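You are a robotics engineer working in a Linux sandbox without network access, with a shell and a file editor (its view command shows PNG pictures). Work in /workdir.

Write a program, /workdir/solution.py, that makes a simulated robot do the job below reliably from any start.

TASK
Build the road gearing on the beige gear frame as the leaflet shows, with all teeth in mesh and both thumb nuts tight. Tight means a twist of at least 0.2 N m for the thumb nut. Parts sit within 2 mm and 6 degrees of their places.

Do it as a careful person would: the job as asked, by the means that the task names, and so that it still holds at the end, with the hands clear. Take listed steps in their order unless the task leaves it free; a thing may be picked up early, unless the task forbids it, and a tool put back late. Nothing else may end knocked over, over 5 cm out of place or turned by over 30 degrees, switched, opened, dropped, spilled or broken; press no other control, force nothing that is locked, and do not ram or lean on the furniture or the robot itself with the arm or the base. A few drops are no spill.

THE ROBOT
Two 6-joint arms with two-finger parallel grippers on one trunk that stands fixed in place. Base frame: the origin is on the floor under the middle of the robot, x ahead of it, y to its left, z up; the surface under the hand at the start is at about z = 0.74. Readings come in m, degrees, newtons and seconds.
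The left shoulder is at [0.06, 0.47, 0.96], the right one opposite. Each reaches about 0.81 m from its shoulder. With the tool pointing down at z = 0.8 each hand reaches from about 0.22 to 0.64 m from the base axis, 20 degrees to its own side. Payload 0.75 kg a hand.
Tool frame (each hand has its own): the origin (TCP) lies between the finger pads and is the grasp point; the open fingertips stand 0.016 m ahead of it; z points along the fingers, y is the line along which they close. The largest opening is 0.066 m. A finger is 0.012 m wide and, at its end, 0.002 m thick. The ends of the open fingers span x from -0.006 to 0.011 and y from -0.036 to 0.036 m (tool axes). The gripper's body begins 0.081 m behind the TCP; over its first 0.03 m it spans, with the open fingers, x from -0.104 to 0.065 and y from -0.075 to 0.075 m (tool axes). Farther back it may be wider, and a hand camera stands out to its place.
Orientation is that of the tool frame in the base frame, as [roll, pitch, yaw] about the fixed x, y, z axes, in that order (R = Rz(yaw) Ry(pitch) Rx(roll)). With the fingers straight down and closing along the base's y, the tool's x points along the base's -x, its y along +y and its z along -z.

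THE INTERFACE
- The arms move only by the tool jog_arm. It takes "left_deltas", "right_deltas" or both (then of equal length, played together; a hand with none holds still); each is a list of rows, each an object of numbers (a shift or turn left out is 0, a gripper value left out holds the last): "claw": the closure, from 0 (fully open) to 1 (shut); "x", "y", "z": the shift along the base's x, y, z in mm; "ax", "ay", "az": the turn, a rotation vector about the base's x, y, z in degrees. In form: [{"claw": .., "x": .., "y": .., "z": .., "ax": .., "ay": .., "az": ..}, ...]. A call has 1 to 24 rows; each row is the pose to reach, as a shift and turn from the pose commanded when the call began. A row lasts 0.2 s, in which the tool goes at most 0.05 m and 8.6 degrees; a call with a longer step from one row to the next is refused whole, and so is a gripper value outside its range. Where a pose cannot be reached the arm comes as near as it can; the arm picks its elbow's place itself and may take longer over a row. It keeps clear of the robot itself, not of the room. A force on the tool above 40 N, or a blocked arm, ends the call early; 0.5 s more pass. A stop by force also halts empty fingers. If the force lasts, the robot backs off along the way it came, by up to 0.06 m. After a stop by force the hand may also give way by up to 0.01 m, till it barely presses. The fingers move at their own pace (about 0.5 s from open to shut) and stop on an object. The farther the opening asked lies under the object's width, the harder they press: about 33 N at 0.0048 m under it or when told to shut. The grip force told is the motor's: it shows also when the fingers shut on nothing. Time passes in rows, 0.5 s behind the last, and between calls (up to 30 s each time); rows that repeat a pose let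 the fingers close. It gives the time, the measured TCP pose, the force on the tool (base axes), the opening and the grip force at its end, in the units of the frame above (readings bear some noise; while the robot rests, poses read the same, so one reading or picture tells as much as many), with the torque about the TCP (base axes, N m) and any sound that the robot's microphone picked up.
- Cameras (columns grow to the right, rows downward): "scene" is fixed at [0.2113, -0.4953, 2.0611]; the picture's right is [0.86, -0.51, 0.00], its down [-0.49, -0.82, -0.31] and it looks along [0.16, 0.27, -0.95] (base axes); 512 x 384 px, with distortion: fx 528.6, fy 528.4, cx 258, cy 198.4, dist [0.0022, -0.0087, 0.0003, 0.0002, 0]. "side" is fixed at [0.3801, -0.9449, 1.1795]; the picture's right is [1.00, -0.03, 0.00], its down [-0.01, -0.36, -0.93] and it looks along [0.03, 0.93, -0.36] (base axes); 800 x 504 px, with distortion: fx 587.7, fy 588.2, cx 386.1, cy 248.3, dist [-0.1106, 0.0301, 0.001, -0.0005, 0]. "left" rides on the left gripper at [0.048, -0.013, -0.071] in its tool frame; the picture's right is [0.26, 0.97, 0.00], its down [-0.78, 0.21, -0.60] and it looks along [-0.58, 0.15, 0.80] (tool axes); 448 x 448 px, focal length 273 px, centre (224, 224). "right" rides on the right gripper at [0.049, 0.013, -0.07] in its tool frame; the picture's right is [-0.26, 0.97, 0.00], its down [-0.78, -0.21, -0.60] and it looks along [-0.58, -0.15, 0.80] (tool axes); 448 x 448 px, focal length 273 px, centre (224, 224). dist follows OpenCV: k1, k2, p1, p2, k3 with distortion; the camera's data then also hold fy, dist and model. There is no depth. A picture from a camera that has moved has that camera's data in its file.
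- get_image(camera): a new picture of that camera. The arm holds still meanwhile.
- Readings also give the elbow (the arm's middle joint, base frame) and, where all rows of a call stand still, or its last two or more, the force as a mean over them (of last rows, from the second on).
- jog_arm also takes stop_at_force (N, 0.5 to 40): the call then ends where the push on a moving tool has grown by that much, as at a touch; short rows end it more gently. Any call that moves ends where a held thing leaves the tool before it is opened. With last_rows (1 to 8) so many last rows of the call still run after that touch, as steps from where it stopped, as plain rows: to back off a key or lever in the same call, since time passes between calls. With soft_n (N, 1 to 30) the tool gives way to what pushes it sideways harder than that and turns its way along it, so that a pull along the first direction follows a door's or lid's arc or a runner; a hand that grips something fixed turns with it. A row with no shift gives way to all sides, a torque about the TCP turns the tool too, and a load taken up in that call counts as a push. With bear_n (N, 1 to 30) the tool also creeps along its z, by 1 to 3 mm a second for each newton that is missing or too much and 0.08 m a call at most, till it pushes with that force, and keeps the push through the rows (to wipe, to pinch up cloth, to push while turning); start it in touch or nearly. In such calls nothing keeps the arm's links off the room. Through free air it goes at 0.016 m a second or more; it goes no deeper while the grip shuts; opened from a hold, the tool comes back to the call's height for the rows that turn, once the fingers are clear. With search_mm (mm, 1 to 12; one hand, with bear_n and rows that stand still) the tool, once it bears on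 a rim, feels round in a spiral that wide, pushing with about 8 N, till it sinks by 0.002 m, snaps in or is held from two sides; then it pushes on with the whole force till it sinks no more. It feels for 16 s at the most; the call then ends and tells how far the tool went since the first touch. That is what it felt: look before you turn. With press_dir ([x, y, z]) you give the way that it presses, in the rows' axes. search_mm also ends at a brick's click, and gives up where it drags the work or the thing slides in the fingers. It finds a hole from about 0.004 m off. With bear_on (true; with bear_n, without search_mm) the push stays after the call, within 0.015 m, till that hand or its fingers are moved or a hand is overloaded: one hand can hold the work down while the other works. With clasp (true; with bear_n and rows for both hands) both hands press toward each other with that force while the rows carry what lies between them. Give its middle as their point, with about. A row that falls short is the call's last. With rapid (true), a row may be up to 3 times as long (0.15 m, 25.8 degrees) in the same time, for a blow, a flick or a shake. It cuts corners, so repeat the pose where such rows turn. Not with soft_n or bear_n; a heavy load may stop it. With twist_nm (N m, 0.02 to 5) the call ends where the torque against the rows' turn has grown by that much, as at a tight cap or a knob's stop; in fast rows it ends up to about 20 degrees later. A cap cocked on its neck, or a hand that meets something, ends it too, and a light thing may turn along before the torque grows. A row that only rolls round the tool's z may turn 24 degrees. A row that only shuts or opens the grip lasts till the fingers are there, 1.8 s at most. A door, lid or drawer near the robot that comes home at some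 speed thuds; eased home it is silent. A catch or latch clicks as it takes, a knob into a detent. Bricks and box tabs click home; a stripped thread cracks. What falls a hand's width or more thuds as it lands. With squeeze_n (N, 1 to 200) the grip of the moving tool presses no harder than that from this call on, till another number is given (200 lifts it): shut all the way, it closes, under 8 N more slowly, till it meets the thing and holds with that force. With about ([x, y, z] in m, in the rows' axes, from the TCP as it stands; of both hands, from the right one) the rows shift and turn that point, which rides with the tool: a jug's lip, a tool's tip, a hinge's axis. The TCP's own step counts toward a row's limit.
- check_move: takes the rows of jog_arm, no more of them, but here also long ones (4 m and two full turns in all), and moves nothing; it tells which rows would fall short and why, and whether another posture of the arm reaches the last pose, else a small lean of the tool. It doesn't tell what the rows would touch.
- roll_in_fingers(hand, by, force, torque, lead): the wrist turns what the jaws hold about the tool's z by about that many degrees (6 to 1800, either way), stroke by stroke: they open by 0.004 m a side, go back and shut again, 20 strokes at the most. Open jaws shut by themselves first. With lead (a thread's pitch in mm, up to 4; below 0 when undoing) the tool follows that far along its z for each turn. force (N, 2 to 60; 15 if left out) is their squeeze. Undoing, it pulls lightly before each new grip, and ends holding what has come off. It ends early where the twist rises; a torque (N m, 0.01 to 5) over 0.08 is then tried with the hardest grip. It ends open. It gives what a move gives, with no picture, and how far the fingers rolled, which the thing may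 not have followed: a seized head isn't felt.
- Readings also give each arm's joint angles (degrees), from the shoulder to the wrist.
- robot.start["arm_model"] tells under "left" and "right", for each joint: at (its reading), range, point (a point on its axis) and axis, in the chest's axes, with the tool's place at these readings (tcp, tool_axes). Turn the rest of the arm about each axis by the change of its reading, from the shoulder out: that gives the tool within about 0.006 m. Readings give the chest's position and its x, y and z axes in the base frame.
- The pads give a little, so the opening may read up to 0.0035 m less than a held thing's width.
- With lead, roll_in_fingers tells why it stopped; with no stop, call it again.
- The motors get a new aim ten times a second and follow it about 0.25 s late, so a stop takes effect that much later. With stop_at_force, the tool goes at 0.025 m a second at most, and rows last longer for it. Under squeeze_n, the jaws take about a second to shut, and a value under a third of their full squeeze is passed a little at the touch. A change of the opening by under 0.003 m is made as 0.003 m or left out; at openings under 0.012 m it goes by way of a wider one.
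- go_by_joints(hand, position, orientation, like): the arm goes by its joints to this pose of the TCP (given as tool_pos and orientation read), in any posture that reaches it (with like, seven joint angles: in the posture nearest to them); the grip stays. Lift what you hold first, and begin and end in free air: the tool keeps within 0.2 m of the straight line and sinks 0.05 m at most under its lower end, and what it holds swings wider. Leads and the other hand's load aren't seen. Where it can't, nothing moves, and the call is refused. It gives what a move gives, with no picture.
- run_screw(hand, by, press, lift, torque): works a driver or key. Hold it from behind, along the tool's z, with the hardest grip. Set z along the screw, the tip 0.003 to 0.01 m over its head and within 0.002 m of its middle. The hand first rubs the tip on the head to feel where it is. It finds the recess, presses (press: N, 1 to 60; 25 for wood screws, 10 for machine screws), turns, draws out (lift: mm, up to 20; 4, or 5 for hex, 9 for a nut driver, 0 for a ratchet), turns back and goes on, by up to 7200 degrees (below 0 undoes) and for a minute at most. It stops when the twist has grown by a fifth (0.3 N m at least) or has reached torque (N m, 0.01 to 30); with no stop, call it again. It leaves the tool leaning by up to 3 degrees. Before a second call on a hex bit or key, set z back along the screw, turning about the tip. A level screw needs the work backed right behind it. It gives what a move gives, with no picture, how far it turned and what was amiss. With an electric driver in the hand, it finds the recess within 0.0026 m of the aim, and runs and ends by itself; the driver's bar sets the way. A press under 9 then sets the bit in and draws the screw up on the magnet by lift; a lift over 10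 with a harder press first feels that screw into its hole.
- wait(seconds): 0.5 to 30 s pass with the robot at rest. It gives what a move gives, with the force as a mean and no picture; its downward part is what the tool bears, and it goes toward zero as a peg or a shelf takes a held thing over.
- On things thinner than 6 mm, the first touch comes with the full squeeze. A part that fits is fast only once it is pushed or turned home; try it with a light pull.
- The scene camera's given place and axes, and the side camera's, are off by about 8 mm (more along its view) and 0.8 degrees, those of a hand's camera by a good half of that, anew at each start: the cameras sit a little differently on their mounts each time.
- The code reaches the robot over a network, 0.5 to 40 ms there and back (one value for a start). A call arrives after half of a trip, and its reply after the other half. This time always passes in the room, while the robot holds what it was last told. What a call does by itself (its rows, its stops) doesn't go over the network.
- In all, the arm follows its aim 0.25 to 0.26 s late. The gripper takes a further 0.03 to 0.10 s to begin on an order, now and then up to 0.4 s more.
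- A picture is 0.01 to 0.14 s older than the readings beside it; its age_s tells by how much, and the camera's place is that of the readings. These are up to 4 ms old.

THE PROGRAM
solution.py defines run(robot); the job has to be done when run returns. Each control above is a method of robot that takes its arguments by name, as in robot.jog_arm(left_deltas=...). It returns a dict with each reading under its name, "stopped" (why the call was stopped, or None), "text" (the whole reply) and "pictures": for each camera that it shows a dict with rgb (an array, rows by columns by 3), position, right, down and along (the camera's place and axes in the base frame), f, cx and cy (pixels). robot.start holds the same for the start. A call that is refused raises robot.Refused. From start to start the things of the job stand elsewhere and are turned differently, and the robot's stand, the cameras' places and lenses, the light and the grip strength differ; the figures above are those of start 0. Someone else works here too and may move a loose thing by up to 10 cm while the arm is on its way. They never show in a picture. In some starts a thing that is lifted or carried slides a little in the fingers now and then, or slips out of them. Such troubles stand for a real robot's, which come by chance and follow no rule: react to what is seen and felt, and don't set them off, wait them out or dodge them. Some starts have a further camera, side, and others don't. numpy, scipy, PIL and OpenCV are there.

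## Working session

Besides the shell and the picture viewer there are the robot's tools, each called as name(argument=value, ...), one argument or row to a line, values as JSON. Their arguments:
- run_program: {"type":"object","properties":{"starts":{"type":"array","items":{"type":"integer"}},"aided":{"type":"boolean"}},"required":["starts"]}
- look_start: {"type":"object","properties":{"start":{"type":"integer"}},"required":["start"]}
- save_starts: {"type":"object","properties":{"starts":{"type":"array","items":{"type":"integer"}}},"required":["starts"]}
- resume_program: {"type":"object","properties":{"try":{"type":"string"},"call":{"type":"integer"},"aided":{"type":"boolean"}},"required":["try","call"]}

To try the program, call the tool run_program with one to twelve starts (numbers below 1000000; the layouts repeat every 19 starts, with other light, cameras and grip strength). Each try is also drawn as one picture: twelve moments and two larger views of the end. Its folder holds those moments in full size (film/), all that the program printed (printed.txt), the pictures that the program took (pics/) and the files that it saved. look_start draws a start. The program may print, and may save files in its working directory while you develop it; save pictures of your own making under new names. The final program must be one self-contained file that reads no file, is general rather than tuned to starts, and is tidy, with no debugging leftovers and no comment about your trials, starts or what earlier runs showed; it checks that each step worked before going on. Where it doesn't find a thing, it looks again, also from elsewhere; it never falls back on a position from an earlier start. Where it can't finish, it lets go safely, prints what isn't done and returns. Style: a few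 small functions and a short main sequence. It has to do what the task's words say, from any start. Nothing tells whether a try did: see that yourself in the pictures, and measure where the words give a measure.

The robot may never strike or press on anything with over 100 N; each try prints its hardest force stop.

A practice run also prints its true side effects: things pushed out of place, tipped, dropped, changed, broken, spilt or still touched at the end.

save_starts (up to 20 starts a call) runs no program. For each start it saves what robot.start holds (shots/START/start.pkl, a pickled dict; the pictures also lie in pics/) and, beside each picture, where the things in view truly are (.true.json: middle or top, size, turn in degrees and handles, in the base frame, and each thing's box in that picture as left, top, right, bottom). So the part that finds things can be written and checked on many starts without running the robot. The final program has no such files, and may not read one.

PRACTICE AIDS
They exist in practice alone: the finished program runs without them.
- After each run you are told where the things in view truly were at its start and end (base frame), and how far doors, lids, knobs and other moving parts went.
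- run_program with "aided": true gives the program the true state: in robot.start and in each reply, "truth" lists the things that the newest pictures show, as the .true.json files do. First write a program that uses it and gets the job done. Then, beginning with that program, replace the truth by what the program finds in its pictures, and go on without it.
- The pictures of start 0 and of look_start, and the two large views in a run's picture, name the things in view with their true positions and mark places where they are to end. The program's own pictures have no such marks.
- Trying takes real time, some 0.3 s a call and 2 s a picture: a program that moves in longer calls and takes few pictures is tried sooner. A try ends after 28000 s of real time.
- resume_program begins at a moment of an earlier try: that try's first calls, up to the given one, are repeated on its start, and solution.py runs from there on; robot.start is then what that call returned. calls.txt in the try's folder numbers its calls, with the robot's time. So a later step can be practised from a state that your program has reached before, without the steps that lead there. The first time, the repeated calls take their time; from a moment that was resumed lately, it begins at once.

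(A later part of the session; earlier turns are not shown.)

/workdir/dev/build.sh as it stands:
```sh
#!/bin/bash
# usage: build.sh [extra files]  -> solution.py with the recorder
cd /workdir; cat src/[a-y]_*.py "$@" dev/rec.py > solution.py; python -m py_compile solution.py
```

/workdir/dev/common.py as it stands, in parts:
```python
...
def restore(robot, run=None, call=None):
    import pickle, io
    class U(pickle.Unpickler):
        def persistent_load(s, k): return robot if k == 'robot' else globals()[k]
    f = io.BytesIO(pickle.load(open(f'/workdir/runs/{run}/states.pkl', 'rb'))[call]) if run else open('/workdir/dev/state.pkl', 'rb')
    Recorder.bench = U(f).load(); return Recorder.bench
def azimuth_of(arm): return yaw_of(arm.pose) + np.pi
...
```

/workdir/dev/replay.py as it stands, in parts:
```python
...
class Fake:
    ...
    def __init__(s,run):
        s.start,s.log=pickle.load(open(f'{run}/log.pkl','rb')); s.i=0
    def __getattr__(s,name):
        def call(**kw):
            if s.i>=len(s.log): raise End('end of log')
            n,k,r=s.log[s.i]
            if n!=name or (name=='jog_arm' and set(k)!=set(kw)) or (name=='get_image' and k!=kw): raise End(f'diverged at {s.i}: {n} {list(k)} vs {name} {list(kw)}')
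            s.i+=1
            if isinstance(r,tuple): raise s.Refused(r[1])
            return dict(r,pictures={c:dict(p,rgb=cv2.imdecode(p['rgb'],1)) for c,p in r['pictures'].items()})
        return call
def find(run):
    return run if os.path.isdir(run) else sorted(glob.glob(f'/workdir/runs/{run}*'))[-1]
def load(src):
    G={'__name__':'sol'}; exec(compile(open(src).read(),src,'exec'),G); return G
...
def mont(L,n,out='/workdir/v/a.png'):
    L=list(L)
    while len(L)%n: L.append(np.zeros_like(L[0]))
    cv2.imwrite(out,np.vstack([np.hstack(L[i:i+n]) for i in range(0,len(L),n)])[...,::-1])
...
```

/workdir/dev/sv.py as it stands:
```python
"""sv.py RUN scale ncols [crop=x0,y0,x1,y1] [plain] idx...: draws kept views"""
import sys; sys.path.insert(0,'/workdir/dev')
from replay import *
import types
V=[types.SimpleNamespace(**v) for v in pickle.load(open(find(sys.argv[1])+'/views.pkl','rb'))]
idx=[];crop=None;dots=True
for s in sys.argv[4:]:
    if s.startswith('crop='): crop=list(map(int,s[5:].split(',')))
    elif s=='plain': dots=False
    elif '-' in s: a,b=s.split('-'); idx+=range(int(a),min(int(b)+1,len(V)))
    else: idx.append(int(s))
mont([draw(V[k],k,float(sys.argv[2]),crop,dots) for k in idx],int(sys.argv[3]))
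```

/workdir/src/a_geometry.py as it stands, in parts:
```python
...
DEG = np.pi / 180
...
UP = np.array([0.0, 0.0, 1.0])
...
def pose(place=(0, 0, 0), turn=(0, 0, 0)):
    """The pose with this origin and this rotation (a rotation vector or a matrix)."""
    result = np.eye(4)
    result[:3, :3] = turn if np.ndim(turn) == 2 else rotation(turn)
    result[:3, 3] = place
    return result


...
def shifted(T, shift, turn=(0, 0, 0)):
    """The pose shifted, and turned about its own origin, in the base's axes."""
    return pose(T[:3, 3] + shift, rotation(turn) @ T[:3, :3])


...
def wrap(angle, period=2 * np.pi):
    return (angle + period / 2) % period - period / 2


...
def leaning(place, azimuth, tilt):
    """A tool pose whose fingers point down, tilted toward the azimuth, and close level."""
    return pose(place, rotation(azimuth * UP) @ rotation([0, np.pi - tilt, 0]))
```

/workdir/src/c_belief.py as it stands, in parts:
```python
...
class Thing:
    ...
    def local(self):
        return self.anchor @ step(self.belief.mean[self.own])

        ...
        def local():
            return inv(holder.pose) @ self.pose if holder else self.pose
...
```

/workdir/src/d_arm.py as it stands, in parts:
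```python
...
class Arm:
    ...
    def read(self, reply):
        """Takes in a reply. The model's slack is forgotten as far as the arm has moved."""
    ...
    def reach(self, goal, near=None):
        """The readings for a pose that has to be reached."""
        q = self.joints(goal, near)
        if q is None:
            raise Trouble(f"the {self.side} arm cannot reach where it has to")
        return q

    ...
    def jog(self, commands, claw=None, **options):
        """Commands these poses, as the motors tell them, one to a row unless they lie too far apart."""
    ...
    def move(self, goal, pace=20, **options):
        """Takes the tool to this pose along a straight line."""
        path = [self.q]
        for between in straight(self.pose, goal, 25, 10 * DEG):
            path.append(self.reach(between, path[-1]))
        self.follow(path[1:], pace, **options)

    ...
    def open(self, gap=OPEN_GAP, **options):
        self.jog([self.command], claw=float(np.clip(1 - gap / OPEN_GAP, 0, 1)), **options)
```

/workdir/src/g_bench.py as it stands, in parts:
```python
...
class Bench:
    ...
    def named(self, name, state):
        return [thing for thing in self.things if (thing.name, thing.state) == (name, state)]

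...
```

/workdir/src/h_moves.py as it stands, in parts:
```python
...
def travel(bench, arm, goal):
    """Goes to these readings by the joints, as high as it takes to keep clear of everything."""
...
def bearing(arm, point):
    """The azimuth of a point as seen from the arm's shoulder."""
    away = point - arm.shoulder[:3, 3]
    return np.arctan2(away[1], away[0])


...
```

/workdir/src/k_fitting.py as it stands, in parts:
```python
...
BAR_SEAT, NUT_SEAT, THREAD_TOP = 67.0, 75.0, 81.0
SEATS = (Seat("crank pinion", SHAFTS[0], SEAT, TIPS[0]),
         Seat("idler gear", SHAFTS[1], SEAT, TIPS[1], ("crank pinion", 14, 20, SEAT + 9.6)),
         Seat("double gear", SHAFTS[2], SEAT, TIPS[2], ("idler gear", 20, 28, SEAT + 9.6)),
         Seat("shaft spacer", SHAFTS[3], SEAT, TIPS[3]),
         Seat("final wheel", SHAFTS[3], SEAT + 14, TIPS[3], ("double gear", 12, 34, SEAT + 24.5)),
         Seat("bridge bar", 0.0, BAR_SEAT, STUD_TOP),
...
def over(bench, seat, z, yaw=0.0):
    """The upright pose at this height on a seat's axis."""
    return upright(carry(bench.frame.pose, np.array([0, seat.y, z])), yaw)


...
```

run_program(
  starts=[1,3,4,8],
  aided=true,
)

```text
start 1: the program ran to its end; ended at 1193 s after 737 calls; force stops 0; side effects: none; picture: runs/023_start1/film.png
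truly, at the start (base frame, m): crank pinion middle [0.418, 0.134, 0.759], turned 119.0 degrees; idler gear middle [0.578, 0.19, 0.759], turned -97.0 degrees; double gear middle [0.475, 0.236, 0.759], turned -180.0 degrees; shaft spacer middle [0.369, -0.035, 0.747], turned 96.0 degrees; final wheel middle [0.348, -0.197, 0.752], turned -97.0 degrees; bridge bar middle [0.306, 0.065, 0.762], turned -90.0 degrees; thumb nut middle [0.368, 0.255, 0.747], turned 138.0 degrees; thumb nut middle [0.543, -0.22, 0.747], turned 95.0 degrees; bar rest middle [0.306, 0.065, 0.749], turned -90.0 degrees
truly, at the end (base frame, m): crank pinion middle [0.556, 0.092, 0.787], turned 109.0 degrees; idler gear middle [0.556, 0.049, 0.787], turned 175.0 degrees; double gear middle [0.556, -0.011, 0.787], turned 126.0 degrees; shaft spacer middle [0.556, -0.069, 0.775], turned 81.0 degrees; final wheel middle [0.556, -0.068, 0.794], turned -151.0 degrees; bridge bar middle [0.556, 0.012, 0.811], turned -90.0 degrees; thumb nut middle [0.556, 0.093, 0.821], turned 68.0 degrees; thumb nut middle [0.556, -0.069, 0.821], turned 45.0 degrees; valve spindle middle [0.577, 0.578, 0.765], turned -90.0 degrees; spindle rest middle [0.576, 0.575, 0.753], turned -90.0 degrees
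.2,-0.4,-0.3 r0.4,-0.5 F0,0,-2 M0.00 g37.7 T 556,93,81 y74 t0
Trying again: the thumb nut is no longer where it was
thumb nut right 1.4 0 [27.  21.9 39.5] 457s
try1   1.1,0.8,0.1 r0.1,-0.2 F-7,-6,15 M-0.02 g25.8 T 556,-69,81 y113 t0
left   0.7,0.6,0.3 r0.4,-0.3 F-0,0,-2 M0.06 g37.5 T 556,-69,81 y113 t0
s15 a-91 0.4,-0.8,0.2 r0.8,-0.7 F-6,3,2 M0.24 g25.8 T 556,93,75 y76 t0
s15 a-104 0.4,-0.8,0.2 r0.8,-0.7 F-8,4,0 M0.28 g26.0 T 556,93,75 y72 t0
s16 a17 0.4,-0.7,-0.2 r0.9,-0.6 F6,-6,-1 M0.22 g25.8 T 556,93,75 y72 t0
s16 a4 0.4,-0.7,-0.2 r0.9,-0.6 F6,-6,-1 M0.22 g25.8 T 556,93,75 y72 t0
s16 a-10 0.4,-0.7,-0.2 r0.9,-0.6 F5,-6,0 M0.36 g25.8 T 556,93,75 y72 t0
s16 a-37 0.4,-0.7,-0.2 r0.9,-0.6 F6,-6,-1 M0.23 g25.5 T 556,93,75 y71 t0
s16 a-50 0.4,-0.7,-0.2 r0.9,-0.6 F-5,3,2 M0.26 g25.8 T 556,93,75 y71 t0
s16 a-64 0.4,-0.7,-0.2 r0.9,-0.6 F-6,2,2 M0.21 g26.0 T 556,93,75 y71 t0
s16 a-77 0.4,-0.7,-0.2 r0.9,-0.6 F-6,2,2 M0.29 g25.8 T 556,93,75 y71 t0
s16 a-104 0.4,-0.7,-0.2 r0.9,-0.6 F-7,2,0 M0.32 g26.0 T 556,93,75 y70 t0
s17 a17 0.3,-0.6,-0.3 r0.8,-0.6 F6,-7,-1 M0.24 g26.0 T 556,93,75 y70 t0
s17 a4 0.3,-0.6,-0.3 r0.8,-0.6 F4,-6,0 M0.25 g25.8 T 556,93,75 y70 t0
s17 a-10 0.3,-0.6,-0.3 r0.8,-0.6 F5,-6,-1 M0.37 g25.8 T 556,93,75 y70 t0
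s17 a-23 0.3,-0.6,-0.3 r0.8,-0.6 F4,-5,-0 M0.24 g26.0 T 556,93,75 y69 t0
s17 a-37 0.3,-0.6,-0.3 r0.8,-0.6 F4,-5,-0 M0.29 g25.8 T 556,93,75 y69 t0
s17 a-64 0.3,-0.6,-0.3 r0.8,-0.6 F-6,4,2 M0.24 g26.0 T 556,93,75 y69 t0
s17 a-77 0.3,-0.6,-0.3 r0.8,-0.6 F-6,3,2 M0.30 g25.8 T 556,93,75 y69 t0
s17 a-104 0.3,-0.6,-0.3 r0.8,-0.6 F-6,2,0 M0.36 g26.0 T 556,93,75 y68 t0
s19 a15 0.4,0.6,0.5 r0.2,0.3 F-5,-7,3 M0.29 g25.8 T 556,-69,75 y51 t0
s19 a-13 0.4,0.6,0.5 r0.2,0.3 F-5,-7,1 M0.34 g25.5 T 556,-69,75 y47 t0
s20 a71 0.4,0.8,0.4 r0.1,0.2 F7,2,-1 M0.24 g25.5 T 556,-69,75 y47 t0
s20 a57 0.4,0.8,0.4 r0.1,0.2 F7,3,-2 M0.35 g25.8 T 556,-69,75 y47 t0
s20 a29 0.4,0.8,0.4 r0.1,0.2 F-5,-5,1 M0.21 g25.5 T 556,-69,75 y46 t0
s20 a15 0.4,0.8,0.4 r0.1,0.2 F-3,-4,1 M0.27 g25.8 T 556,-69,75 y46 t0
s20 a1 0.4,0.8,0.4 r0.1,0.2 F-3,-4,0 M0.21 g26.0 T 556,-69,75 y46 t0
s20 a-13 0.4,0.8,0.4 r0.1,0.2 F-5,-5,2 M0.30 g25.8 T 556,-69,75 y46 t0
s21 a71 0.5,0.8,-0.1 r0.2,0.3 F5,2,-1 M0.27 g25.5 T 556,-69,75 y45 t0
s21 a57 0.5,0.8,-0.1 r0.2,0.3 F5,2,-2 M0.31 g25.8 T 556,-69,75 y45 t0
s21 a43 0.5,0.8,-0.1 r0.2,0.3 F6,4,-1 M0.20 g26.0 T 556,-69,75 y45 t0
s21 a29 0.5,0.8,-0.1 r0.2,0.3 F-3,-4,1 M0.32 g25.5 T 556,-69,75 y45 t0
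Done: the gearing is built and both thumb nuts are tight.

start 3: the program ran to its end; ended at 280 s after 186 calls; force stops 0; side effects: none; picture: runs/023_start3/film.png
truly, at the start (base frame, m): crank pinion middle [0.362, 0.307, 0.759], turned 3.0 degrees; idler gear middle [0.526, 0.163, 0.759], turned -2.0 degrees; double gear middle [0.466, 0.302, 0.759], turned 166.0 degrees; shaft spacer middle [0.414, -0.228, 0.747], turned -133.0 degrees; final wheel middle [0.514, -0.26, 0.752], turned 3.0 degrees; bridge bar middle [0.284, -0.154, 0.762], turned -97.0 degrees; thumb nut middle [0.399, 0.198, 0.747], turned -100.0 degrees; thumb nut middle [0.367, 0.108, 0.747], turned -54.0 degrees; bar rest middle [0.284, -0.154, 0.749], turned -97.0 degrees; valve spindle middle [0.527, 0.528, 0.765], turned -90.0 degrees; leaflet middle [0.734, -0.06, 0.873], turned -88.0 degrees
truly, at the end (base frame, m): crank pinion middle [0.506, 0.043, 0.787], turned -59.0 degrees; idler gear middle [0.506, 0.0, 0.787], turned -64.0 degrees; double gear middle [0.464, 0.304, 0.759], turned 174.0 degrees; shaft spacer middle [0.414, -0.228, 0.747], turned -133.0 degrees; final wheel middle [0.514, -0.26, 0.752], turned 3.0 degrees; bridge bar middle [0.284, -0.154, 0.762], turned -97.0 degrees; thumb nut middle [0.399, 0.198, 0.747], turned -100.0 degrees; thumb nut middle [0.367, 0.108, 0.747], turned -54.0 degrees; valve spindle middle [0.527, 0.528, 0.765], turned -90.0 degrees; spindle rest middle [0.526, 0.525, 0.753], turned -90.0 degrees
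crank pinion left 0.6 0 [ 16.   17.7 -42.3] 51s
try1   0.8,-0.5,-1.8 r0.2,0.6 F-9,9,12 M-0.02 g20.2 T 506,42,28 y-57 t0
left   0.4,0.1,-1.5 r0.4,-1.2 F2,-0,-1 M0.02 g32.2 T 506,43,28 y-57 t0
idler gear left 1.1 0 [ 32.   -2.8 -75.6] 113s
try1   0.4,-1.3,-1.2 r-0.7,-0.3 F-9,8,10 M0.01 g20.3 T 506,-1,28 y-64 t0
left   0.5,0.1,-1.0 r0.1,-0.9 F0,-0,-1 M0.00 g32.2 T 506,0,28 y-64 t0
Trying again: the fingers did not get hold of the double gear
Trying again: the fingers did not get hold of the double gear
Trying again: the fingers did not get hold of the double gear
Trying again: the fingers did not get hold of the double gear
Trying again: the fingers did not get hold of the double gear
Stopped, as it failed five times. Not done: mount the double gear, mount the shaft spacer, mount the final wheel, mount the bridge bar, mount the thumb nut, mount the thumb nut, tighten the thumb nut, tighten the thumb nut

start 4: the program ran to its end; ended at 652 s after 446 calls; force stops 0; side effects: none; picture: runs/023_start4/film.png
truly, at the start (base frame, m): crank pinion middle [0.425, -0.017, 0.759], turned 91.0 degrees; idler gear middle [0.347, 0.102, 0.759], turned 176.0 degrees; double gear middle [0.365, 0.298, 0.759], turned -175.0 degrees; shaft spacer middle [0.372, -0.178, 0.747], turned 156.0 degrees; final wheel middle [0.289, -0.264, 0.752], turned 80.0 degrees; bridge bar middle [0.292, -0.088, 0.762], turned -90.0 degrees; thumb nut middle [0.543, 0.241, 0.747], turned -71.0 degrees; thumb nut middle [0.401, -0.243, 0.747], turned 180.0 degrees; bar rest middle [0.292, -0.088, 0.749], turned -90.0 degrees
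truly, at the end (base frame, m): crank pinion middle [0.506, 0.043, 0.787], turned 67.0 degrees; idler gear middle [0.506, 0.0, 0.787], turned 168.0 degrees; double gear middle [0.506, -0.06, 0.787], turned -98.0 degrees; shaft spacer middle [0.506, -0.118, 0.775], turned -146.0 degrees; final wheel middle [0.506, -0.118, 0.794], turned 76.0 degrees; bridge bar middle [0.438, -0.026, 0.744], turned -92.0 degrees; thumb nut middle [0.543, 0.241, 0.747], turned -71.0 degrees; thumb nut middle [0.401, -0.243, 0.747], turned 180.0 degrees; valve spindle middle [0.527, 0.528, 0.765], turned -90.0 degrees; spindle rest middle [0.526, 0.525, 0.753], turned -90.0 degrees
crank pinion left 0.5 0 [ 27.  -22.6 -43.5] 48s
try1   2.7,-2.1,-2.5 r-0.3,-0.9 F-4,5,12 M0.01 g20.3 T 506,43,28 y70 t0
left   1.2,-0.7,-1.2 r0.3,-0.5 F-1,0,-2 M-0.02 g32.2 T 506,43,28 y70 t0
idler gear right 0.5 0 [32.  63.7 46.7] 119s
try1   1.1,1.1,-0.1 r0.7,-0.5 F-7,-8,11 M-0.06 g20.3 T 506,0,28 y171 t0
left   0.8,0.7,-1.0 r-0.1,0.6 F0,-1,-4 M-0.02 g31.3 T 506,0,28 y171 t0
double gear left 1.5 0 [  40.  -118.2  -49.4] 187s
Trying again: the left arm was stopped: stopped in row 6 (left hand): the held thing left the tool; the commanded pose is now the measured one
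double gear left 1.5 0 [  40.  -118.4  -49.5] 216s
try1   1.1,-0.8,-0.3 r0.1,-0.4 F-10,14,12 M-0.01 g18.6 T 506,-61,28 y-102 t0
left   0.7,-0.6,-0.0 r-0.1,0.1 F-0,-1,-2 M0.02 g29.6 T 506,-61,28 y-102 t0
shaft spacer right 1.7 0 [16.  43.3 68.5] 276s
Trying again: the shaft spacer is not to be seen in the fingers
shaft spacer right 1.7 0 [22.  56.1 68.5] 361s
Trying again: the shaft spacer is not to be seen in the fingers
shaft spacer right 1.7 0 [22.  56.  68.5] 432s
try1   0.7,1.1,-1.1 r-0.1,0.8 F-8,-6,16 M-0.04 g20.9 T 506,-118,28 y-146 t0
left   1.2,1.4,-1.8 r-0.1,-1.2 F0,-0,-2 M-0.01 g32.8 T 506,-118,28 y-146 t0
final wheel right 0.4 0 [ 8.  42.2 38.5] 484s
try1   0.9,0.4,0.0 r0.1,0.7 F-8,-7,17 M0.04 g25.5 T 506,-118,42 y76 t0
left   0.9,0.7,-0.5 r-0.7,0.7 F1,1,-2 M0.04 g36.5 T 506,-118,42 y76 t0
Trying again: the right arm was stopped: stopped in row 5 (right hand): the held thing left the tool; the commanded pose is now the measured one
bridge bar right 1.2 0 [27.  91.2 90.9] 567s
Trying again: the right arm was stopped: stopped in row 9 (right hand): the held thing left the tool; the commanded pose is now the measured one
Trying again: the bridge bar is not where the scene camera showed it
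Trying again: the bridge bar is not where the scene camera showed it
Trying again: the bridge bar is not where the scene camera showed it
Stopped, as it failed five times. Not done: mount the bridge bar, mount the thumb nut, mount the thumb nut, tighten the thumb nut, tighten the thumb nut

start 8: the program ran to its end; ended at 1378 s after 838 calls; force stops 0; side effects: none; picture: runs/023_start8/film.png
truly, at the start (base frame, m): crank pinion middle [0.375, 0.147, 0.759], turned -137.0 degrees; idler gear middle [0.362, 0.257, 0.759], turned -72.0 degrees; double gear middle [0.375, -0.066, 0.759], turned -13.0 degrees; shaft spacer middle [0.498, -0.234, 0.747], turned 142.0 degrees; final wheel middle [0.306, -0.254, 0.752], turned -30.0 degrees; bridge bar middle [0.291, -0.085, 0.762], turned -90.0 degrees; thumb nut middle [0.405, -0.149, 0.747], turned 152.0 degrees; thumb nut middle [0.352, 0.035, 0.747], turned 178.0 degrees; bar rest middle [0.291, -0.085, 0.749], turned -90.0 degrees; leaflet middle [0.708, 0.034, 0.873], turned -105.0 degrees
truly, at the end (base frame, m): crank pinion middle [0.506, 0.043, 0.787], turned -132.0 degrees; idler gear middle [0.506, 0.0, 0.787], turned -179.0 degrees; double gear middle [0.506, -0.061, 0.787], turned -46.0 degrees; shaft spacer middle [0.506, -0.119, 0.775], turned -150.0 degrees; final wheel middle [0.506, -0.118, 0.794], turned -38.0 degrees; bridge bar middle [0.506, -0.038, 0.811], turned -90.0 degrees; thumb nut middle [0.506, -0.119, 0.821], turned 135.0 degrees; thumb nut middle [0.506, 0.043, 0.821], turned 169.0 degrees; valve spindle middle [0.527, 0.528, 0.765], turned -90.0 degrees; spindle rest middle [0.526, 0.525, 0.753], turned -90.0 degrees
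.0,0.3 r0.7,-0.2 F-7,4,0 M0.20 g25.6 T 506,43,75 y170 t0
s18 a10 0.1,-0.5,-1.3 r0.4,-0.2 F7,-7,-2 M0.25 g25.6 T 506,43,75 y170 t0
s18 a-3 0.1,-0.5,-1.3 r0.4,-0.2 F5,-7,-1 M0.35 g25.8 T 506,43,75 y170 t0
s18 a-30 0.1,-0.5,-1.3 r0.4,-0.2 F5,-5,0 M0.27 g25.6 T 506,43,75 y170 t0
s18 a-44 0.1,-0.5,-1.3 r0.4,-0.2 F5,-4,0 M0.25 g25.6 T 506,43,75 y170 t0
s18 a-57 0.1,-0.5,-1.3 r0.4,-0.2 F-5,4,1 M0.23 g26.0 T 506,43,75 y169 t0
s18 a-71 0.1,-0.5,-1.3 r0.4,-0.2 F-6,5,1 M0.23 g25.6 T 506,43,75 y169 t0
s18 a-84 0.1,-0.5,-1.3 r0.4,-0.2 F-6,4,-1 M0.20 g25.4 T 506,43,75 y169 t0
s18 a-98 0.1,-0.5,-1.3 r0.4,-0.2 F-6,4,1 M0.28 g25.8 T 506,43,75 y169 t0
s18 a-111 0.1,-0.5,-1.3 r0.4,-0.2 F-8,5,0 M0.20 g25.6 T 506,43,75 y169 t0
s19 a-3 0.1,-0.7,-2.4 r0.4,-0.3 F4,-6,-0 M0.36 g25.6 T 506,43,75 y169 t0
s14 a32 -0.5,-0.4,0.1 r0.6,-0.9 F-2,-1,-1 M0.29 g25.4 T 506,-119,75 y140 t0
s14 a18 -0.5,-0.4,0.1 r0.6,-0.9 F-4,-4,2 M0.21 g25.6 T 506,-119,75 y140 t0
s14 a5 -0.5,-0.4,0.1 r0.6,-0.9 F-3,-3,1 M0.26 g26.0 T 506,-119,75 y139 t0
s14 a-9 -0.5,-0.4,0.1 r0.6,-0.9 F-4,-4,2 M0.20 g25.6 T 506,-119,75 y139 t0
s14 a-23 -0.5,-0.4,0.1 r0.6,-0.9 F-3,-5,1 M0.22 g25.6 T 506,-119,75 y139 t0
s14 a-36 -0.5,-0.4,0.1 r0.6,-0.9 F-4,-5,-0 M0.31 g25.6 T 506,-119,75 y139 t0
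s15 a100 -0.5,-0.1,0.6 r0.4,-0.9 F5,4,-0 M0.30 g25.8 T 506,-119,75 y139 t0
s15 a73 -0.5,-0.1,0.6 r0.4,-0.9 F4,3,-0 M0.26 g25.6 T 506,-119,75 y138 t0
s15 a59 -0.5,-0.1,0.6 r0.4,-0.9 F5,3,0 M0.25 g25.6 T 506,-119,75 y138 t0
s15 a46 -0.5,-0.1,0.6 r0.4,-0.9 F3,2,0 M0.23 g26.0 T 506,-119,75 y138 t0
s15 a32 -0.5,-0.1,0.6 r0.4,-0.9 F-2,-2,-2 M0.29 g25.6 T 506,-119,75 y138 t0
s15 a5 -0.5,-0.1,0.6 r0.4,-0.9 F-4,-5,0 M0.25 g26.0 T 506,-119,75 y137 t0
s15 a-36 -0.5,-0.1,0.6 r0.4,-0.9 F-4,-4,-0 M0.31 g25.6 T 506,-119,75 y137 t0
s16 a100 -0.5,-0.2,-0.0 r0.3,-0.9 F6,5,1 M0.29 g25.6 T 506,-119,75 y136 t0
s16 a86 -0.5,-0.2,-0.0 r0.3,-0.9 F4,3,2 M0.20 g25.8 T 506,-119,75 y136 t0
s16 a73 -0.5,-0.2,-0.0 r0.3,-0.9 F6,3,0 M0.28 g25.4 T 506,-119,75 y136 t0
s16 a59 -0.5,-0.2,-0.0 r0.3,-0.9 F4,4,0 M0.22 g25.6 T 506,-119,75 y136 t0
s16 a46 -0.5,-0.2,-0.0 r0.3,-0.9 F3,2,-0 M0.23 g26.0 T 506,-119,75 y136 t0
s16 a32 -0.5,-0.2,-0.0 r0.3,-0.9 F0,-0,-0 M0.22 g25.6 T 506,-119,75 y135 t0
s16 a5 -0.5,-0.2,-0.0 r0.3,-0.9 F-4,-5,1 M0.34 g25.8 T 506,-119,75 y135 t0
s16 a-23 -0.5,-0.2,-0.0 r0.3,-0.9 F-4,-5,1 M0.25 g25.6 T 506,-119,75 y135 t0
s16 a-36 -0.5,-0.2,-0.0 r0.3,-0.9 F-5,-5,-1 M0.35 g25.6 T 506,-119,75 y135 t0
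Done: the gearing is built and both thumb nuts are tight.
```

View /workdir/runs/023_start1/film.png

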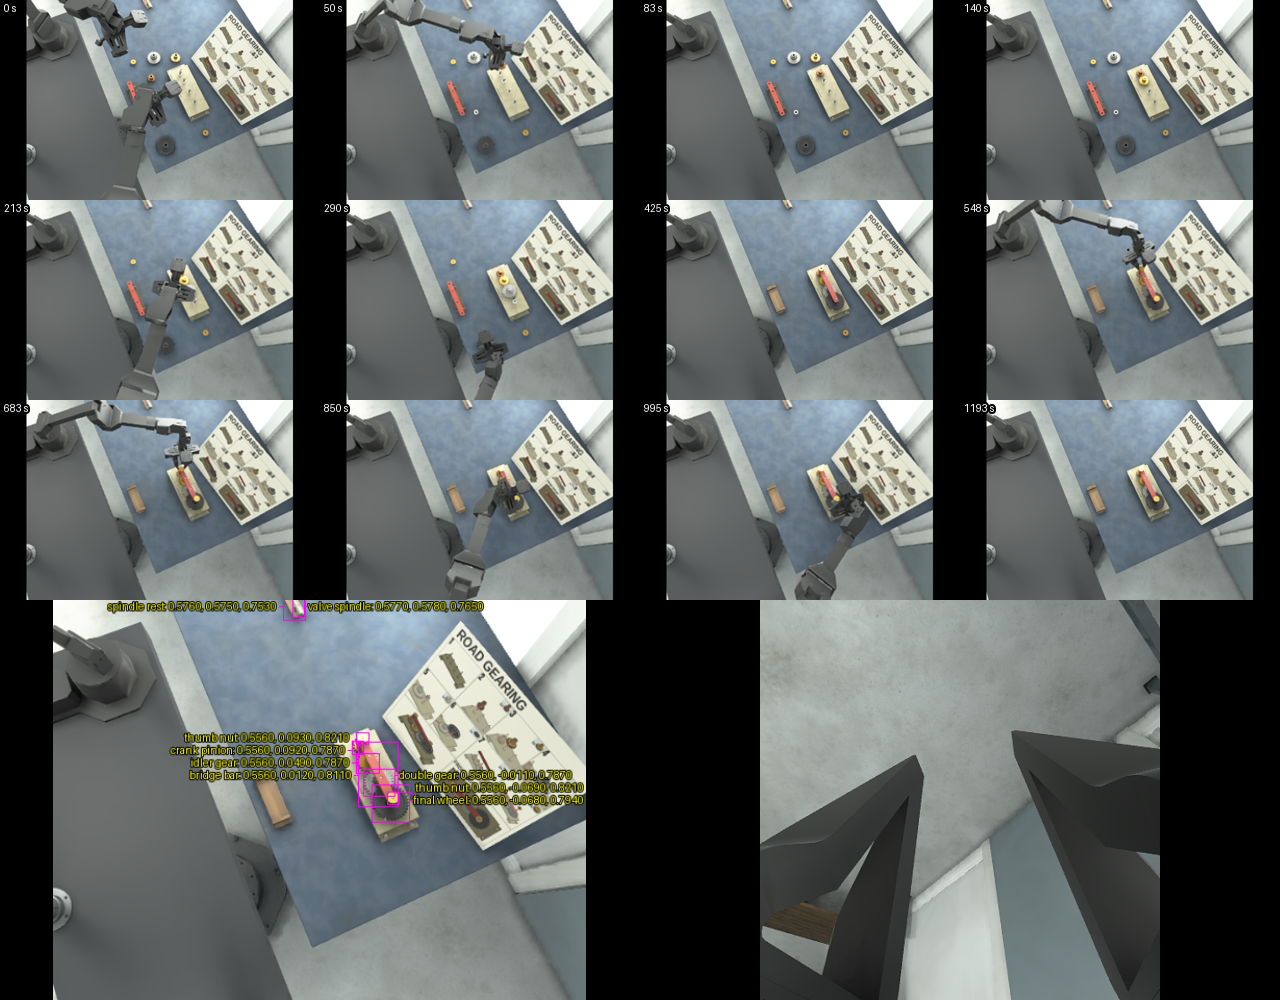

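```bash
cd /workdir; ls runs/023_start3; (python dev/replay.py 023_start3 > v/r3.txt 2>&1 &) ; python dev/replay.py 023_start4 > v/r4.txt 2>&1; tail -n 22 v/r3.txt; grep -n -B2 -A2 FAIL v/r4.txt | head -80
```

```text
calls.txt
film
film.png
log.pkl
pics
printed.txt
solution.py
states.pkl
```

```bash
cd /workdir && cat v/r3.txt | tail -n 24; echo; tail -n 12 v/r4.txt; ps aux | grep replay | head
```

```text
18 c71 r fing 0.89 n99 d0.2/0.0 | fram 0.74 n252 d14.6/2.4
19 c74 r fing 0.91 n99 d0.1/0.0 | fram 0.75 n194 d0.9/0.5
20 c77 r fing 0.91 n99 d0.0/0.0 | fram 0.76 n233 d1.8/0.6
21 c80 r fing 0.91 n99 d0.0/0.0 | fram 0.75 n228 d0.7/0.2
22 c82 r gear 0.88 n165 d0.8/3.5
23 c85 r gear 0.73 n124 d1.2/0.3
24 c87 r gear 0.67 n165 d0.5/0.1
25 c89 r gear 0.68 n159 d0.5/0.1
26 c91 r gear 0.67 n133 d0.1/0.2
27 c94 r gear 0.65 n134 d2.1/5.3 | fram 0.73 n50 d1.2/0.1 | pini 0.70 n74 d1.7/0.5
28 c96 r gear 0.62 n134 d0.0/0.1 | fram 0.68 n54 d0.8/0.3 | pini 0.73 n66 d0.1/0.3
29 c102 r gear 0.61 n133 d0.5/1.6 | fram 0.75 n46 d0.4/0.0 | pini 0.74 n65 d0.1/0.2
agent     4239  0.0  0.0   4320  2700 ?        S    02:22   0:00 grep replay
```

```bash
cd /workdir && head -n 8 v/r4.txt; sleep 15; head -n 14 v/r3.txt; tail -n 22 v/r3.txt; sed -n 98,106p runs/023_start4/calls.txt | cut -c1-150
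```

```text
crank pinion left 0.5 0 [ 27.  -22.6 -43.5] 48s
try1   2.7,-2.1,-2.5 r-0.3,-0.9 F-4,5,12 M0.01 g20.3 T 506,43,28 y70 t0
left   1.2,-0.7,-1.2 r0.3,-0.5 F-1,0,-2 M-0.02 g32.2 T 506,43,28 y70 t0
idler gear right 0.5 0 [32.  63.7 46.7] 119s
** diverged at 106: get_image ['camera'] vs jog_arm ['right_deltas']
0 c9 l fing 0.95 n105 d5.6/0.9
1 c11 l fing 0.87 n109 d0.1/0.1
2 c13 l fing 0.92 n98 d0.1/0.0 | fram 0.71 n291 d9.1/3.8
crank pinion left 0.6 0 [ 16.   17.7 -42.3] 51s
try1   0.8,-0.5,-1.8 r0.2,0.6 F-9,9,12 M-0.02 g20.2 T 506,42,28 y-57 t0
left   0.4,0.1,-1.5 r0.4,-1.2 F2,-0,-1 M0.02 g32.2 T 506,43,28 y-57 t0
idler gear left 1.1 0 [ 32.   -2.8 -75.6] 113s
try1   0.4,-1.3,-1.2 r-0.7,-0.3 F-9,8,10 M0.01 g20.3 T 506,-1,28 y-64 t0
left   0.5,0.1,-1.0 r0.1,-0.9 F0,-0,-1 M0.00 g32.2 T 506,0,28 y-64 t0
Trying again: the fingers did not get hold of the double gear
Trying again: the fingers did not get hold of the double gear
Trying again: the fingers did not get hold of the double gear
Trying again: the fingers did not get hold of the double gear
Trying again: the fingers did not get hold of the double gear
Stopped, as it failed five times. Not done: mount the double gear, mount the shaft spacer, mount the final wheel, mount the bridge bar, mount the thumb nut, mount the thumb nut, tighten the thumb nut, tighten the thumb nut
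0 c9 l fing 0.68 n99 d9.6/1.3
1 c11 l fing FAIL 0.41 n105 d0.2/0.3
26 c104 l gear 0.54 n94 d3.5/3.2 | fram 0.59 n45 d1.1/0.2
27 c108 l fram 0.66 n119 d0.7/0.2 | gear 0.71 n108 d1.5/1.9
28 c114 l gear 0.79 n256 d1.0/14.2
29 c117 l gear 0.72 n125 d4.0/0.3
30 c119 l gear 0.67 n189 d0.6/0.1
31 c121 l gear 0.56 n236 d0.6/0.2
32 c129 l gear 0.80 n252 d0.7/7.8
33 c132 l gear 0.71 n132 d2.9/0.2
34 c134 l gear 0.67 n188 d0.6/0.1
35 c136 l gear 0.61 n236 d0.7/0.2
36 c144 l gear 0.79 n252 d0.7/7.5
37 c147 l gear 0.72 n132 d3.2/0.2
38 c149 l gear 0.69 n187 d0.3/0.1
39 c151 l gear 0.60 n234 d0.6/0.1
40 c159 l gear 0.79 n253 d0.6/7.4
41 c162 l gear 0.71 n126 d2.4/0.1
42 c164 l gear 0.66 n187 d0.5/0.1
43 c166 l gear 0.61 n234 d0.4/0.2
44 c174 l gear 0.79 n255 d1.5/6.9
45 c177 l gear 0.72 n129 d2.7/0.1
46 c179 l gear 0.67 n187 d0.4/0.1
47 c181 l gear 0.58 n236 d0.5/0.2
98 128.4 s jog_arm
99 130.5 s jog_arm
100 132.6 s jog_arm
101 134.8 s jog_arm
102 134.8 s get_image
103 137.5 s jog_arm
104 139.6 s jog_arm
105 141.7 s jog_arm
106 143.6 s jog_arm
```

```bash
cd /workdir && cat > dev/lg.py <<'E'
"""lg.py RUN first last: the calls of a run"""
import sys; sys.path.insert(0,'/workdir/dev')
from replay import *
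run=find(sys.argv[1]); _,L=pickle.load(open(run+'/log.pkl','rb'))
a,b=int(sys.argv[2]),int(sys.argv[3]); names=sys.argv[4:]
for i,(n,k,r) in enumerate(L[a-1:b],a):
    if isinstance(r,tuple): print(i,n,r); continue
    tr=' '.join('%s %d,%d,%d y%d t%d'%(t['name'].split()[-1],*np.round(1000*np.array(t['centre'][:2])),round(1000*t['foot_top_z'][0]-740),t['yaw'],t['tilt']) for t in r.get('truth') or [] if any(x in t['name'] for x in names))
    if n=='get_image': print(i,'img',k['camera'],tr); continue
    s=k.get('hand') or ('left' if 'left_deltas' in k else 'right'); rows=k.get(s+'_deltas',[{}])
    print(i,n[:3],s[0],'%.0fs'%r['clock'],'n%d'%len(rows),'claw%.2f'%rows[0]['claw'] if 'claw' in rows[0] else '','%d,%d,%d'%tuple(np.round(1000*np.array(r[s+'_tool_pos'])-[0,0,740])),'F%.0f,%.0f,%.0f'%tuple(r[s+'_contact_force']),'M%.2f'%r[s+'_torque'][2],'g%.1f/%.0f'%(1000*r[s+'_finger_gap'],r[s+'_gripper_force']),tr,(r['stopped'] or '')[:70],*[l for l in r['text'].split('\n') if not l.startswith(('left', 'right', 'chest', 'clock','stopped'))])
E
cat > dev/im.py <<'E'
"""im.py RUN scale ncols [crop=] call...: pictures of these calls"""
import sys; sys.path.insert(0,'/workdir/dev')
from replay import *
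_,L=pickle.load(open(find(sys.argv[1])+'/log.pkl','rb')); sc=float(sys.argv[2]); out=[]; crop=None
for s in sys.argv[4:]:
    if s.startswith('crop='): crop=list(map(int,s[5:].split(','))); continue
    for c,p in L[int(s)-1][2]['pictures'].items():
        im=cv2.imdecode(p['rgb'],1); im=im[::-1,::-1] if c in('left','right') else im
        if crop: im=im[crop[1]:crop[3],crop[0]:crop[2]]
        im=cv2.resize(im.copy(),None,fx=sc,fy=sc,interpolation=cv2.INTER_CUBIC); cv2.putText(im,s,(3,14),0,.5,(0,255,0)); out.append(im)
H,W=max(i.shape[0] for i in out),max(i.shape[1] for i in out)
mont([np.pad(i,((0,H-i.shape[0]),(0,W-i.shape[1]),(0,0))) for i in out],int(sys.argv[3]))
E
python dev/lg.py 023_start3 114 125 double; python dev/sv.py 023_start3 1.2 3 29 30 31
```

```text
114 img left gear 466,302,0 y166 t0
115 jog l 167s n16  473,300,109 F-2,2,0 M-0.04 g32.2/0 gear 466,302,0 y166 t0 
116 jog l 168s n1 claw0.45 474,300,109 F-1,2,1 M-0.01 g36.2/0 gear 466,302,0 y166 t0 
117 img left gear 466,302,0 y166 t0
118 jog l 170s n5  470,302,73 F1,-1,1 M0.02 g36.2/0 gear 466,302,0 y166 t0 
119 img left gear 466,302,0 y166 t0
120 jog l 172s n5  471,302,44 F-2,2,1 M0.02 g36.2/0 gear 466,302,0 y166 t0 
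121 img left gear 466,302,0 y166 t0
122 jog l 173s n1 claw1.00 472,300,44 F-3,0,5 M0.02 g23.0/21 gear 466,302,0 y172 t0 
123 jog l 174s n1 claw0.50 472,300,44 F-2,2,1 M0.01 g33.0/0 gear 466,302,0 y172 t0 
124 jog l 176s n7  471,299,94 F-0,0,-2 M-0.04 g33.0/0 gear 466,302,0 y172 t0 
125 jog l 180s n19  263,624,285 F2,2,2 M0.04 g33.0/0 gear 466,302,0 y172 t0 
```

View /workdir/v/a.png

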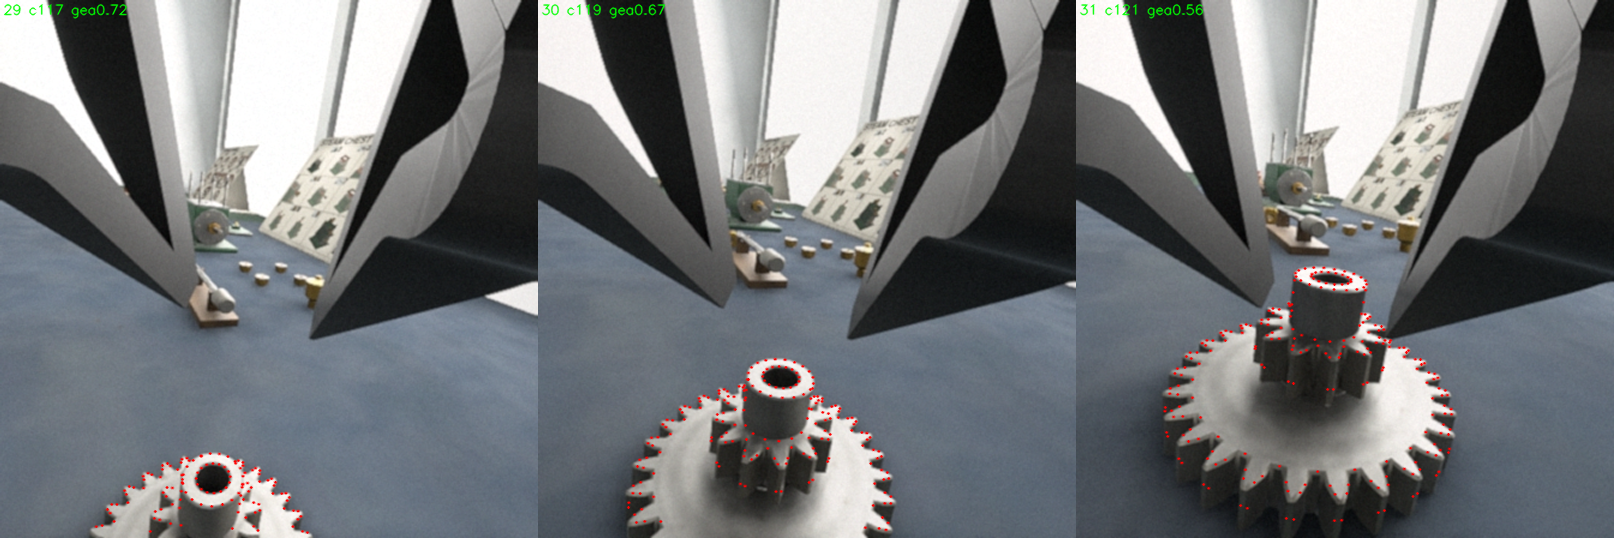

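```bash
cd /workdir && sed -n 13,30p v/r3.txt; python dev/sv.py 023_start3 0.9 4 0 1 2 3; for s in 1 3 4 8; do python dev/lg.py 023_start$s 1 900 | grep claw1.00 | awk '{print $3,$(NF)}' | tr '\n' ' ' | cut -c1-300; echo; done
```

```text
0 c9 l fing 0.68 n99 d9.6/1.3
1 c11 l fing FAIL 0.41 n105 d0.2/0.3
2 c13 l fing 0.44 n93 d0.0/0.6 | fram 0.65 n295 d18.9/4.0
3 c16 l fing 0.70 n100 d0.1/0.2
4 c18 l fing FAIL 0.29 n105 d0.2/0.2
5 c20 l fing 0.46 n93 d0.1/0.1 | fram 0.65 n298 d4.4/0.7
6 c23 l fing 0.52 n93 d0.1/0.0 | fram 0.67 n206 d4.4/0.6
7 c26 l fing 0.54 n94 d0.1/0.0 | fram 0.62 n264 d1.5/0.2
8 c28 l pini 0.82 n129 d13.4/2.7
9 c31 l pini 0.82 n129 d2.6/0.2
10 c33 l pini 0.75 n129 d0.2/0.1
11 c35 l pini 0.62 n129 d0.6/0.2
12 c37 l pini 0.65 n97 d1.2/0.6
13 c40 l pini 0.63 n100 d0.4/1.1 | fram 0.57 n186 d1.2/0.1
14 c42 l pini 0.63 n100 d0.0/0.1 | fram 0.60 n131 d0.5/0.2
15 c47 l pini 0.63 n100 d0.1/0.1 | fram 0.56 n124 d0.3/0.1
16 c62 l pini 0.64 n86 d3.1/1.8 | fram 0.69 n42 d0.9/0.4
17 c66 l fram 0.64 n110 d0.9/0.1 | pini 0.73 n123 d0.6/2.0
l g20.2/23 l g20.5/23 l g18.4/23 r g20.7/23 r g25.5/23 l g21.6/23 l g25.8/23 r g25.5/23 l g26.0/23 l g26.0/23 l g25.8/23 l g25.8/23 l g25.8/23 l g25.8/23 l g25.5/23 l g25.5/23 l g25.5/23 l g25.5/23 l g25.5/23 l g25.5/23 l g25.5/23 l g25.5/23 l g25.5/22 l g25.5/23 l g26.0/23 l g26.0/23 r g25.5/23 r g

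l g20.2/21 l g20.5/21 l g23.0/21 l g23.0/21 l g23.0/21 l g23.0/21 l g23.0/21 

l g20.3/20 r g20.3/20 l g18.6/20 l g18.6/21 r g20.6/20 r g20.9/20 r g20.9/20 r g25.5/20 r g21.7/20 r g21.7/20 

l g20.4/27 l g20.4/26 r g18.4/26 r g20.6/26 r g20.8/26 r g20.8/26 r g25.2/26 r g21.6/26 l g25.8/26 r g25.6/25 l g25.6/26 l g25.6/26 l g25.6/26 l g25.6/26 l g25.6/26 l g25.6/26 l g25.6/26 l g25.6/27 l g25.6/26 l g25.6/26 l g25.6/26 l g25.6/26 l g25.6/26 l g25.6/26 l g25.6/26 l g25.6/26 l g25.4/26 l g
```

View /workdir/v/a.png

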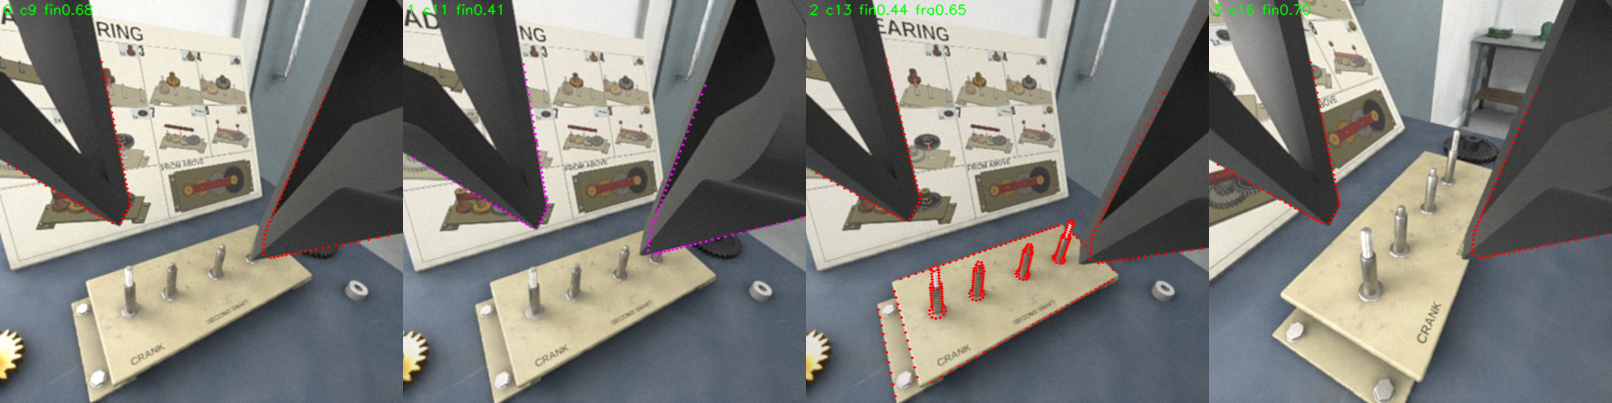

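```bash
cd /workdir && python dev/lg.py 023_start8 775 800 nut | cut -c1-150; python -c "
import pickle; print([k for k in pickle.load(open('runs/023_start8/states.pkl','rb')) if k>700])"
```

```text
775 jog r 1266s n1 claw0.43 510,-115,97 F4,3,0 M0.02 g37.6/0 nut 506,-119,76 y-2 t0 nut 506,43,75 y168 t0 
776 jog r 1271s n24  507,-113,97 F-4,-4,1 M-0.04 g37.6/0 nut 506,-119,76 y-2 t0 nut 506,43,75 y168 t0 
777 jog r 1273s n9  505,-113,96 F-6,-3,0 M-0.03 g37.6/0 nut 506,-119,76 y-2 t0 nut 506,43,75 y168 t0 
778 img right nut 506,-119,76 y-2 t0 nut 506,43,75 y168 t0
779 jog r 1275s n1 claw1.00 505,-113,96 F-6,-4,1 M-0.07 g25.6/26 nut 506,-119,76 y-1 t0 nut 506,43,75 y168 t0 
780 jog r 1280s n24  508,-114,98 F-4,-4,1 M0.04 g25.6/26 nut 506,-119,75 y-109 t0 nut 506,43,75 y168 t0 
781 jog r 1282s n9  508,-115,97 F-5,-4,1 M0.09 g25.6/26 nut 506,-119,75 y-152 t0 nut 506,43,75 y168 t0 
782 jog r 1283s n2  508,-115,97 F1,0,-1 M-0.02 g25.6/26 nut 506,-119,75 y-152 t0 nut 506,43,75 y168 t0 
783 jog r 1284s n1 claw0.43 508,-115,97 F-1,1,-0 M-0.01 g37.6/0 nut 506,-119,75 y-152 t0 nut 506,43,75 y168 t0 
784 jog r 1290s n24  507,-113,97 F-6,-4,-0 M-0.02 g37.6/0 nut 506,-119,75 y-152 t0 nut 506,43,75 y168 t0 
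785 jog r 1292s n9  505,-112,96 F-5,-3,-0 M-0.01 g37.6/0 nut 506,-119,75 y-152 t0 nut 506,43,75 y168 t0 
786 img right nut 506,-119,75 y-152 t0 nut 506,43,75 y168 t0
787 jog r 1293s n1 claw1.00 505,-112,96 F-6,-4,-0 M-0.07 g25.8/26 nut 506,-119,75 y-152 t0 nut 506,43,75 y168 t0 
788 jog r 1295s n5  506,-112,97 F4,3,1 M0.13 g25.8/26 nut 506,-119,75 y-165 t0 nut 506,43,75 y168 t0 
789 jog r 1296s n5  506,-112,97 F3,2,2 M0.05 g25.8/27 nut 506,-119,75 y-178 t0 nut 506,43,75 y168 t0 
790 jog r 1298s n5  507,-112,97 F4,3,1 M0.09 g25.8/26 nut 506,-119,75 y169 t0 nut 506,43,75 y168 t0 
791 jog r 1299s n5  507,-112,98 F4,4,-1 M0.15 g25.6/26 nut 506,-119,75 y156 t0 nut 506,43,75 y168 t0 
792 jog r 1301s n5  508,-112,97 F3,3,-0 M0.19 g25.6/26 nut 506,-119,75 y148 t0 nut 506,43,75 y168 t0 
793 jog r 1302s n5  508,-112,98 F-2,-1,-1 M0.29 g25.4/26 nut 506,-119,75 y140 t0 nut 506,43,75 y168 t0 
794 jog r 1304s n5  509,-113,97 F-4,-4,2 M0.21 g25.6/26 nut 506,-119,75 y140 t0 nut 506,43,75 y168 t0 
795 jog r 1306s n5  509,-113,97 F-3,-3,1 M0.26 g26.0/26 nut 506,-119,75 y139 t0 nut 506,43,75 y168 t0 
796 jog r 1307s n5  510,-114,97 F-4,-4,2 M0.20 g25.6/26 nut 506,-119,75 y139 t0 nut 506,43,75 y168 t0 
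797 jog r 1309s n5  510,-115,97 F-3,-5,1 M0.22 g25.6/26 nut 506,-119,75 y139 t0 nut 506,43,75 y168 t0 
798 jog r 1310s n5  511,-118,97 F-4,-5,-0 M0.31 g25.6/26 nut 506,-119,75 y139 t0 nut 506,43,75 y168 t0 
799 jog r 1311s n2  511,-118,97 F4,2,0 M0.05 g25.6/26 nut 506,-119,75 y139 t0 nut 506,43,75 y168 t0 
800 jog r 1312s n1 claw0.43 511,-118,96 F4,4,0 M0.04 g37.6/0 nut 506,-119,75 y139 t0 nut 506,43,75 y168 t0 
[709, 721, 733, 745, 757, 774, 786, 799, 816, 833]
```

```bash
cd /workdir && cat > dev/x10.py <<'E'
def run(robot):
    bench = restore(robot, '023_start8', 786); arm = bench.arms[1]; seat = SEATS[7]
    nut = min(bench.named(seat.name, "fitted"), key=lambda thing: abs(thing.local[1, 3] - seat.y))
    place = over(bench, seat, NUT_SEAT)[:3, 3]; az = bearing(arm, place) + 40 * DEG
    def tell():
        r = arm.reply; t = min([t for t in r['truth'] if t['name'] == 'thumb nut'], key=lambda t: t['centre'][1])
        return '%.0f/%d/%.2f' % (wrap(azimuth_of(arm)) / DEG, t['yaw'] % 360, r['right_torque'][2])
    def roll(a, n):
        out = []
        for _ in range(n):
            arm.jog([arm.command @ pose((0, 0, 0), (0, 0, a * DEG))] * 3); out.append(tell())
        print(*out)
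    arm.move(shifted(arm.pose, 20 * UP))
    T = leaning(place + 3.5 * UP, az, 0) @ pose((-1, 0, -16))
    travel(bench, arm, arm.reach(shifted(T, 20 * UP))); arm.move(T, 8)
    roll(2, 3); roll(-2, 3); arm.open(0); roll(10, 3); roll(2, 32); print('undo'); roll(-2, 25)
    for tq in (0.1, 0.15, 0.2, 0.25, 0.3, 0.5):
        r = robot.roll_in_fingers(hand='right', by=120, force=60, torque=tq, lead=1); arm.read(r)
        print(tq, tell(), *[l for l in r['text'].split('\n') if not l.startswith(('left', 'right', 'chest', 'clock'))])
E
dev/build.sh dev/common.py dev/x10.py
```

```text
(no output)
```

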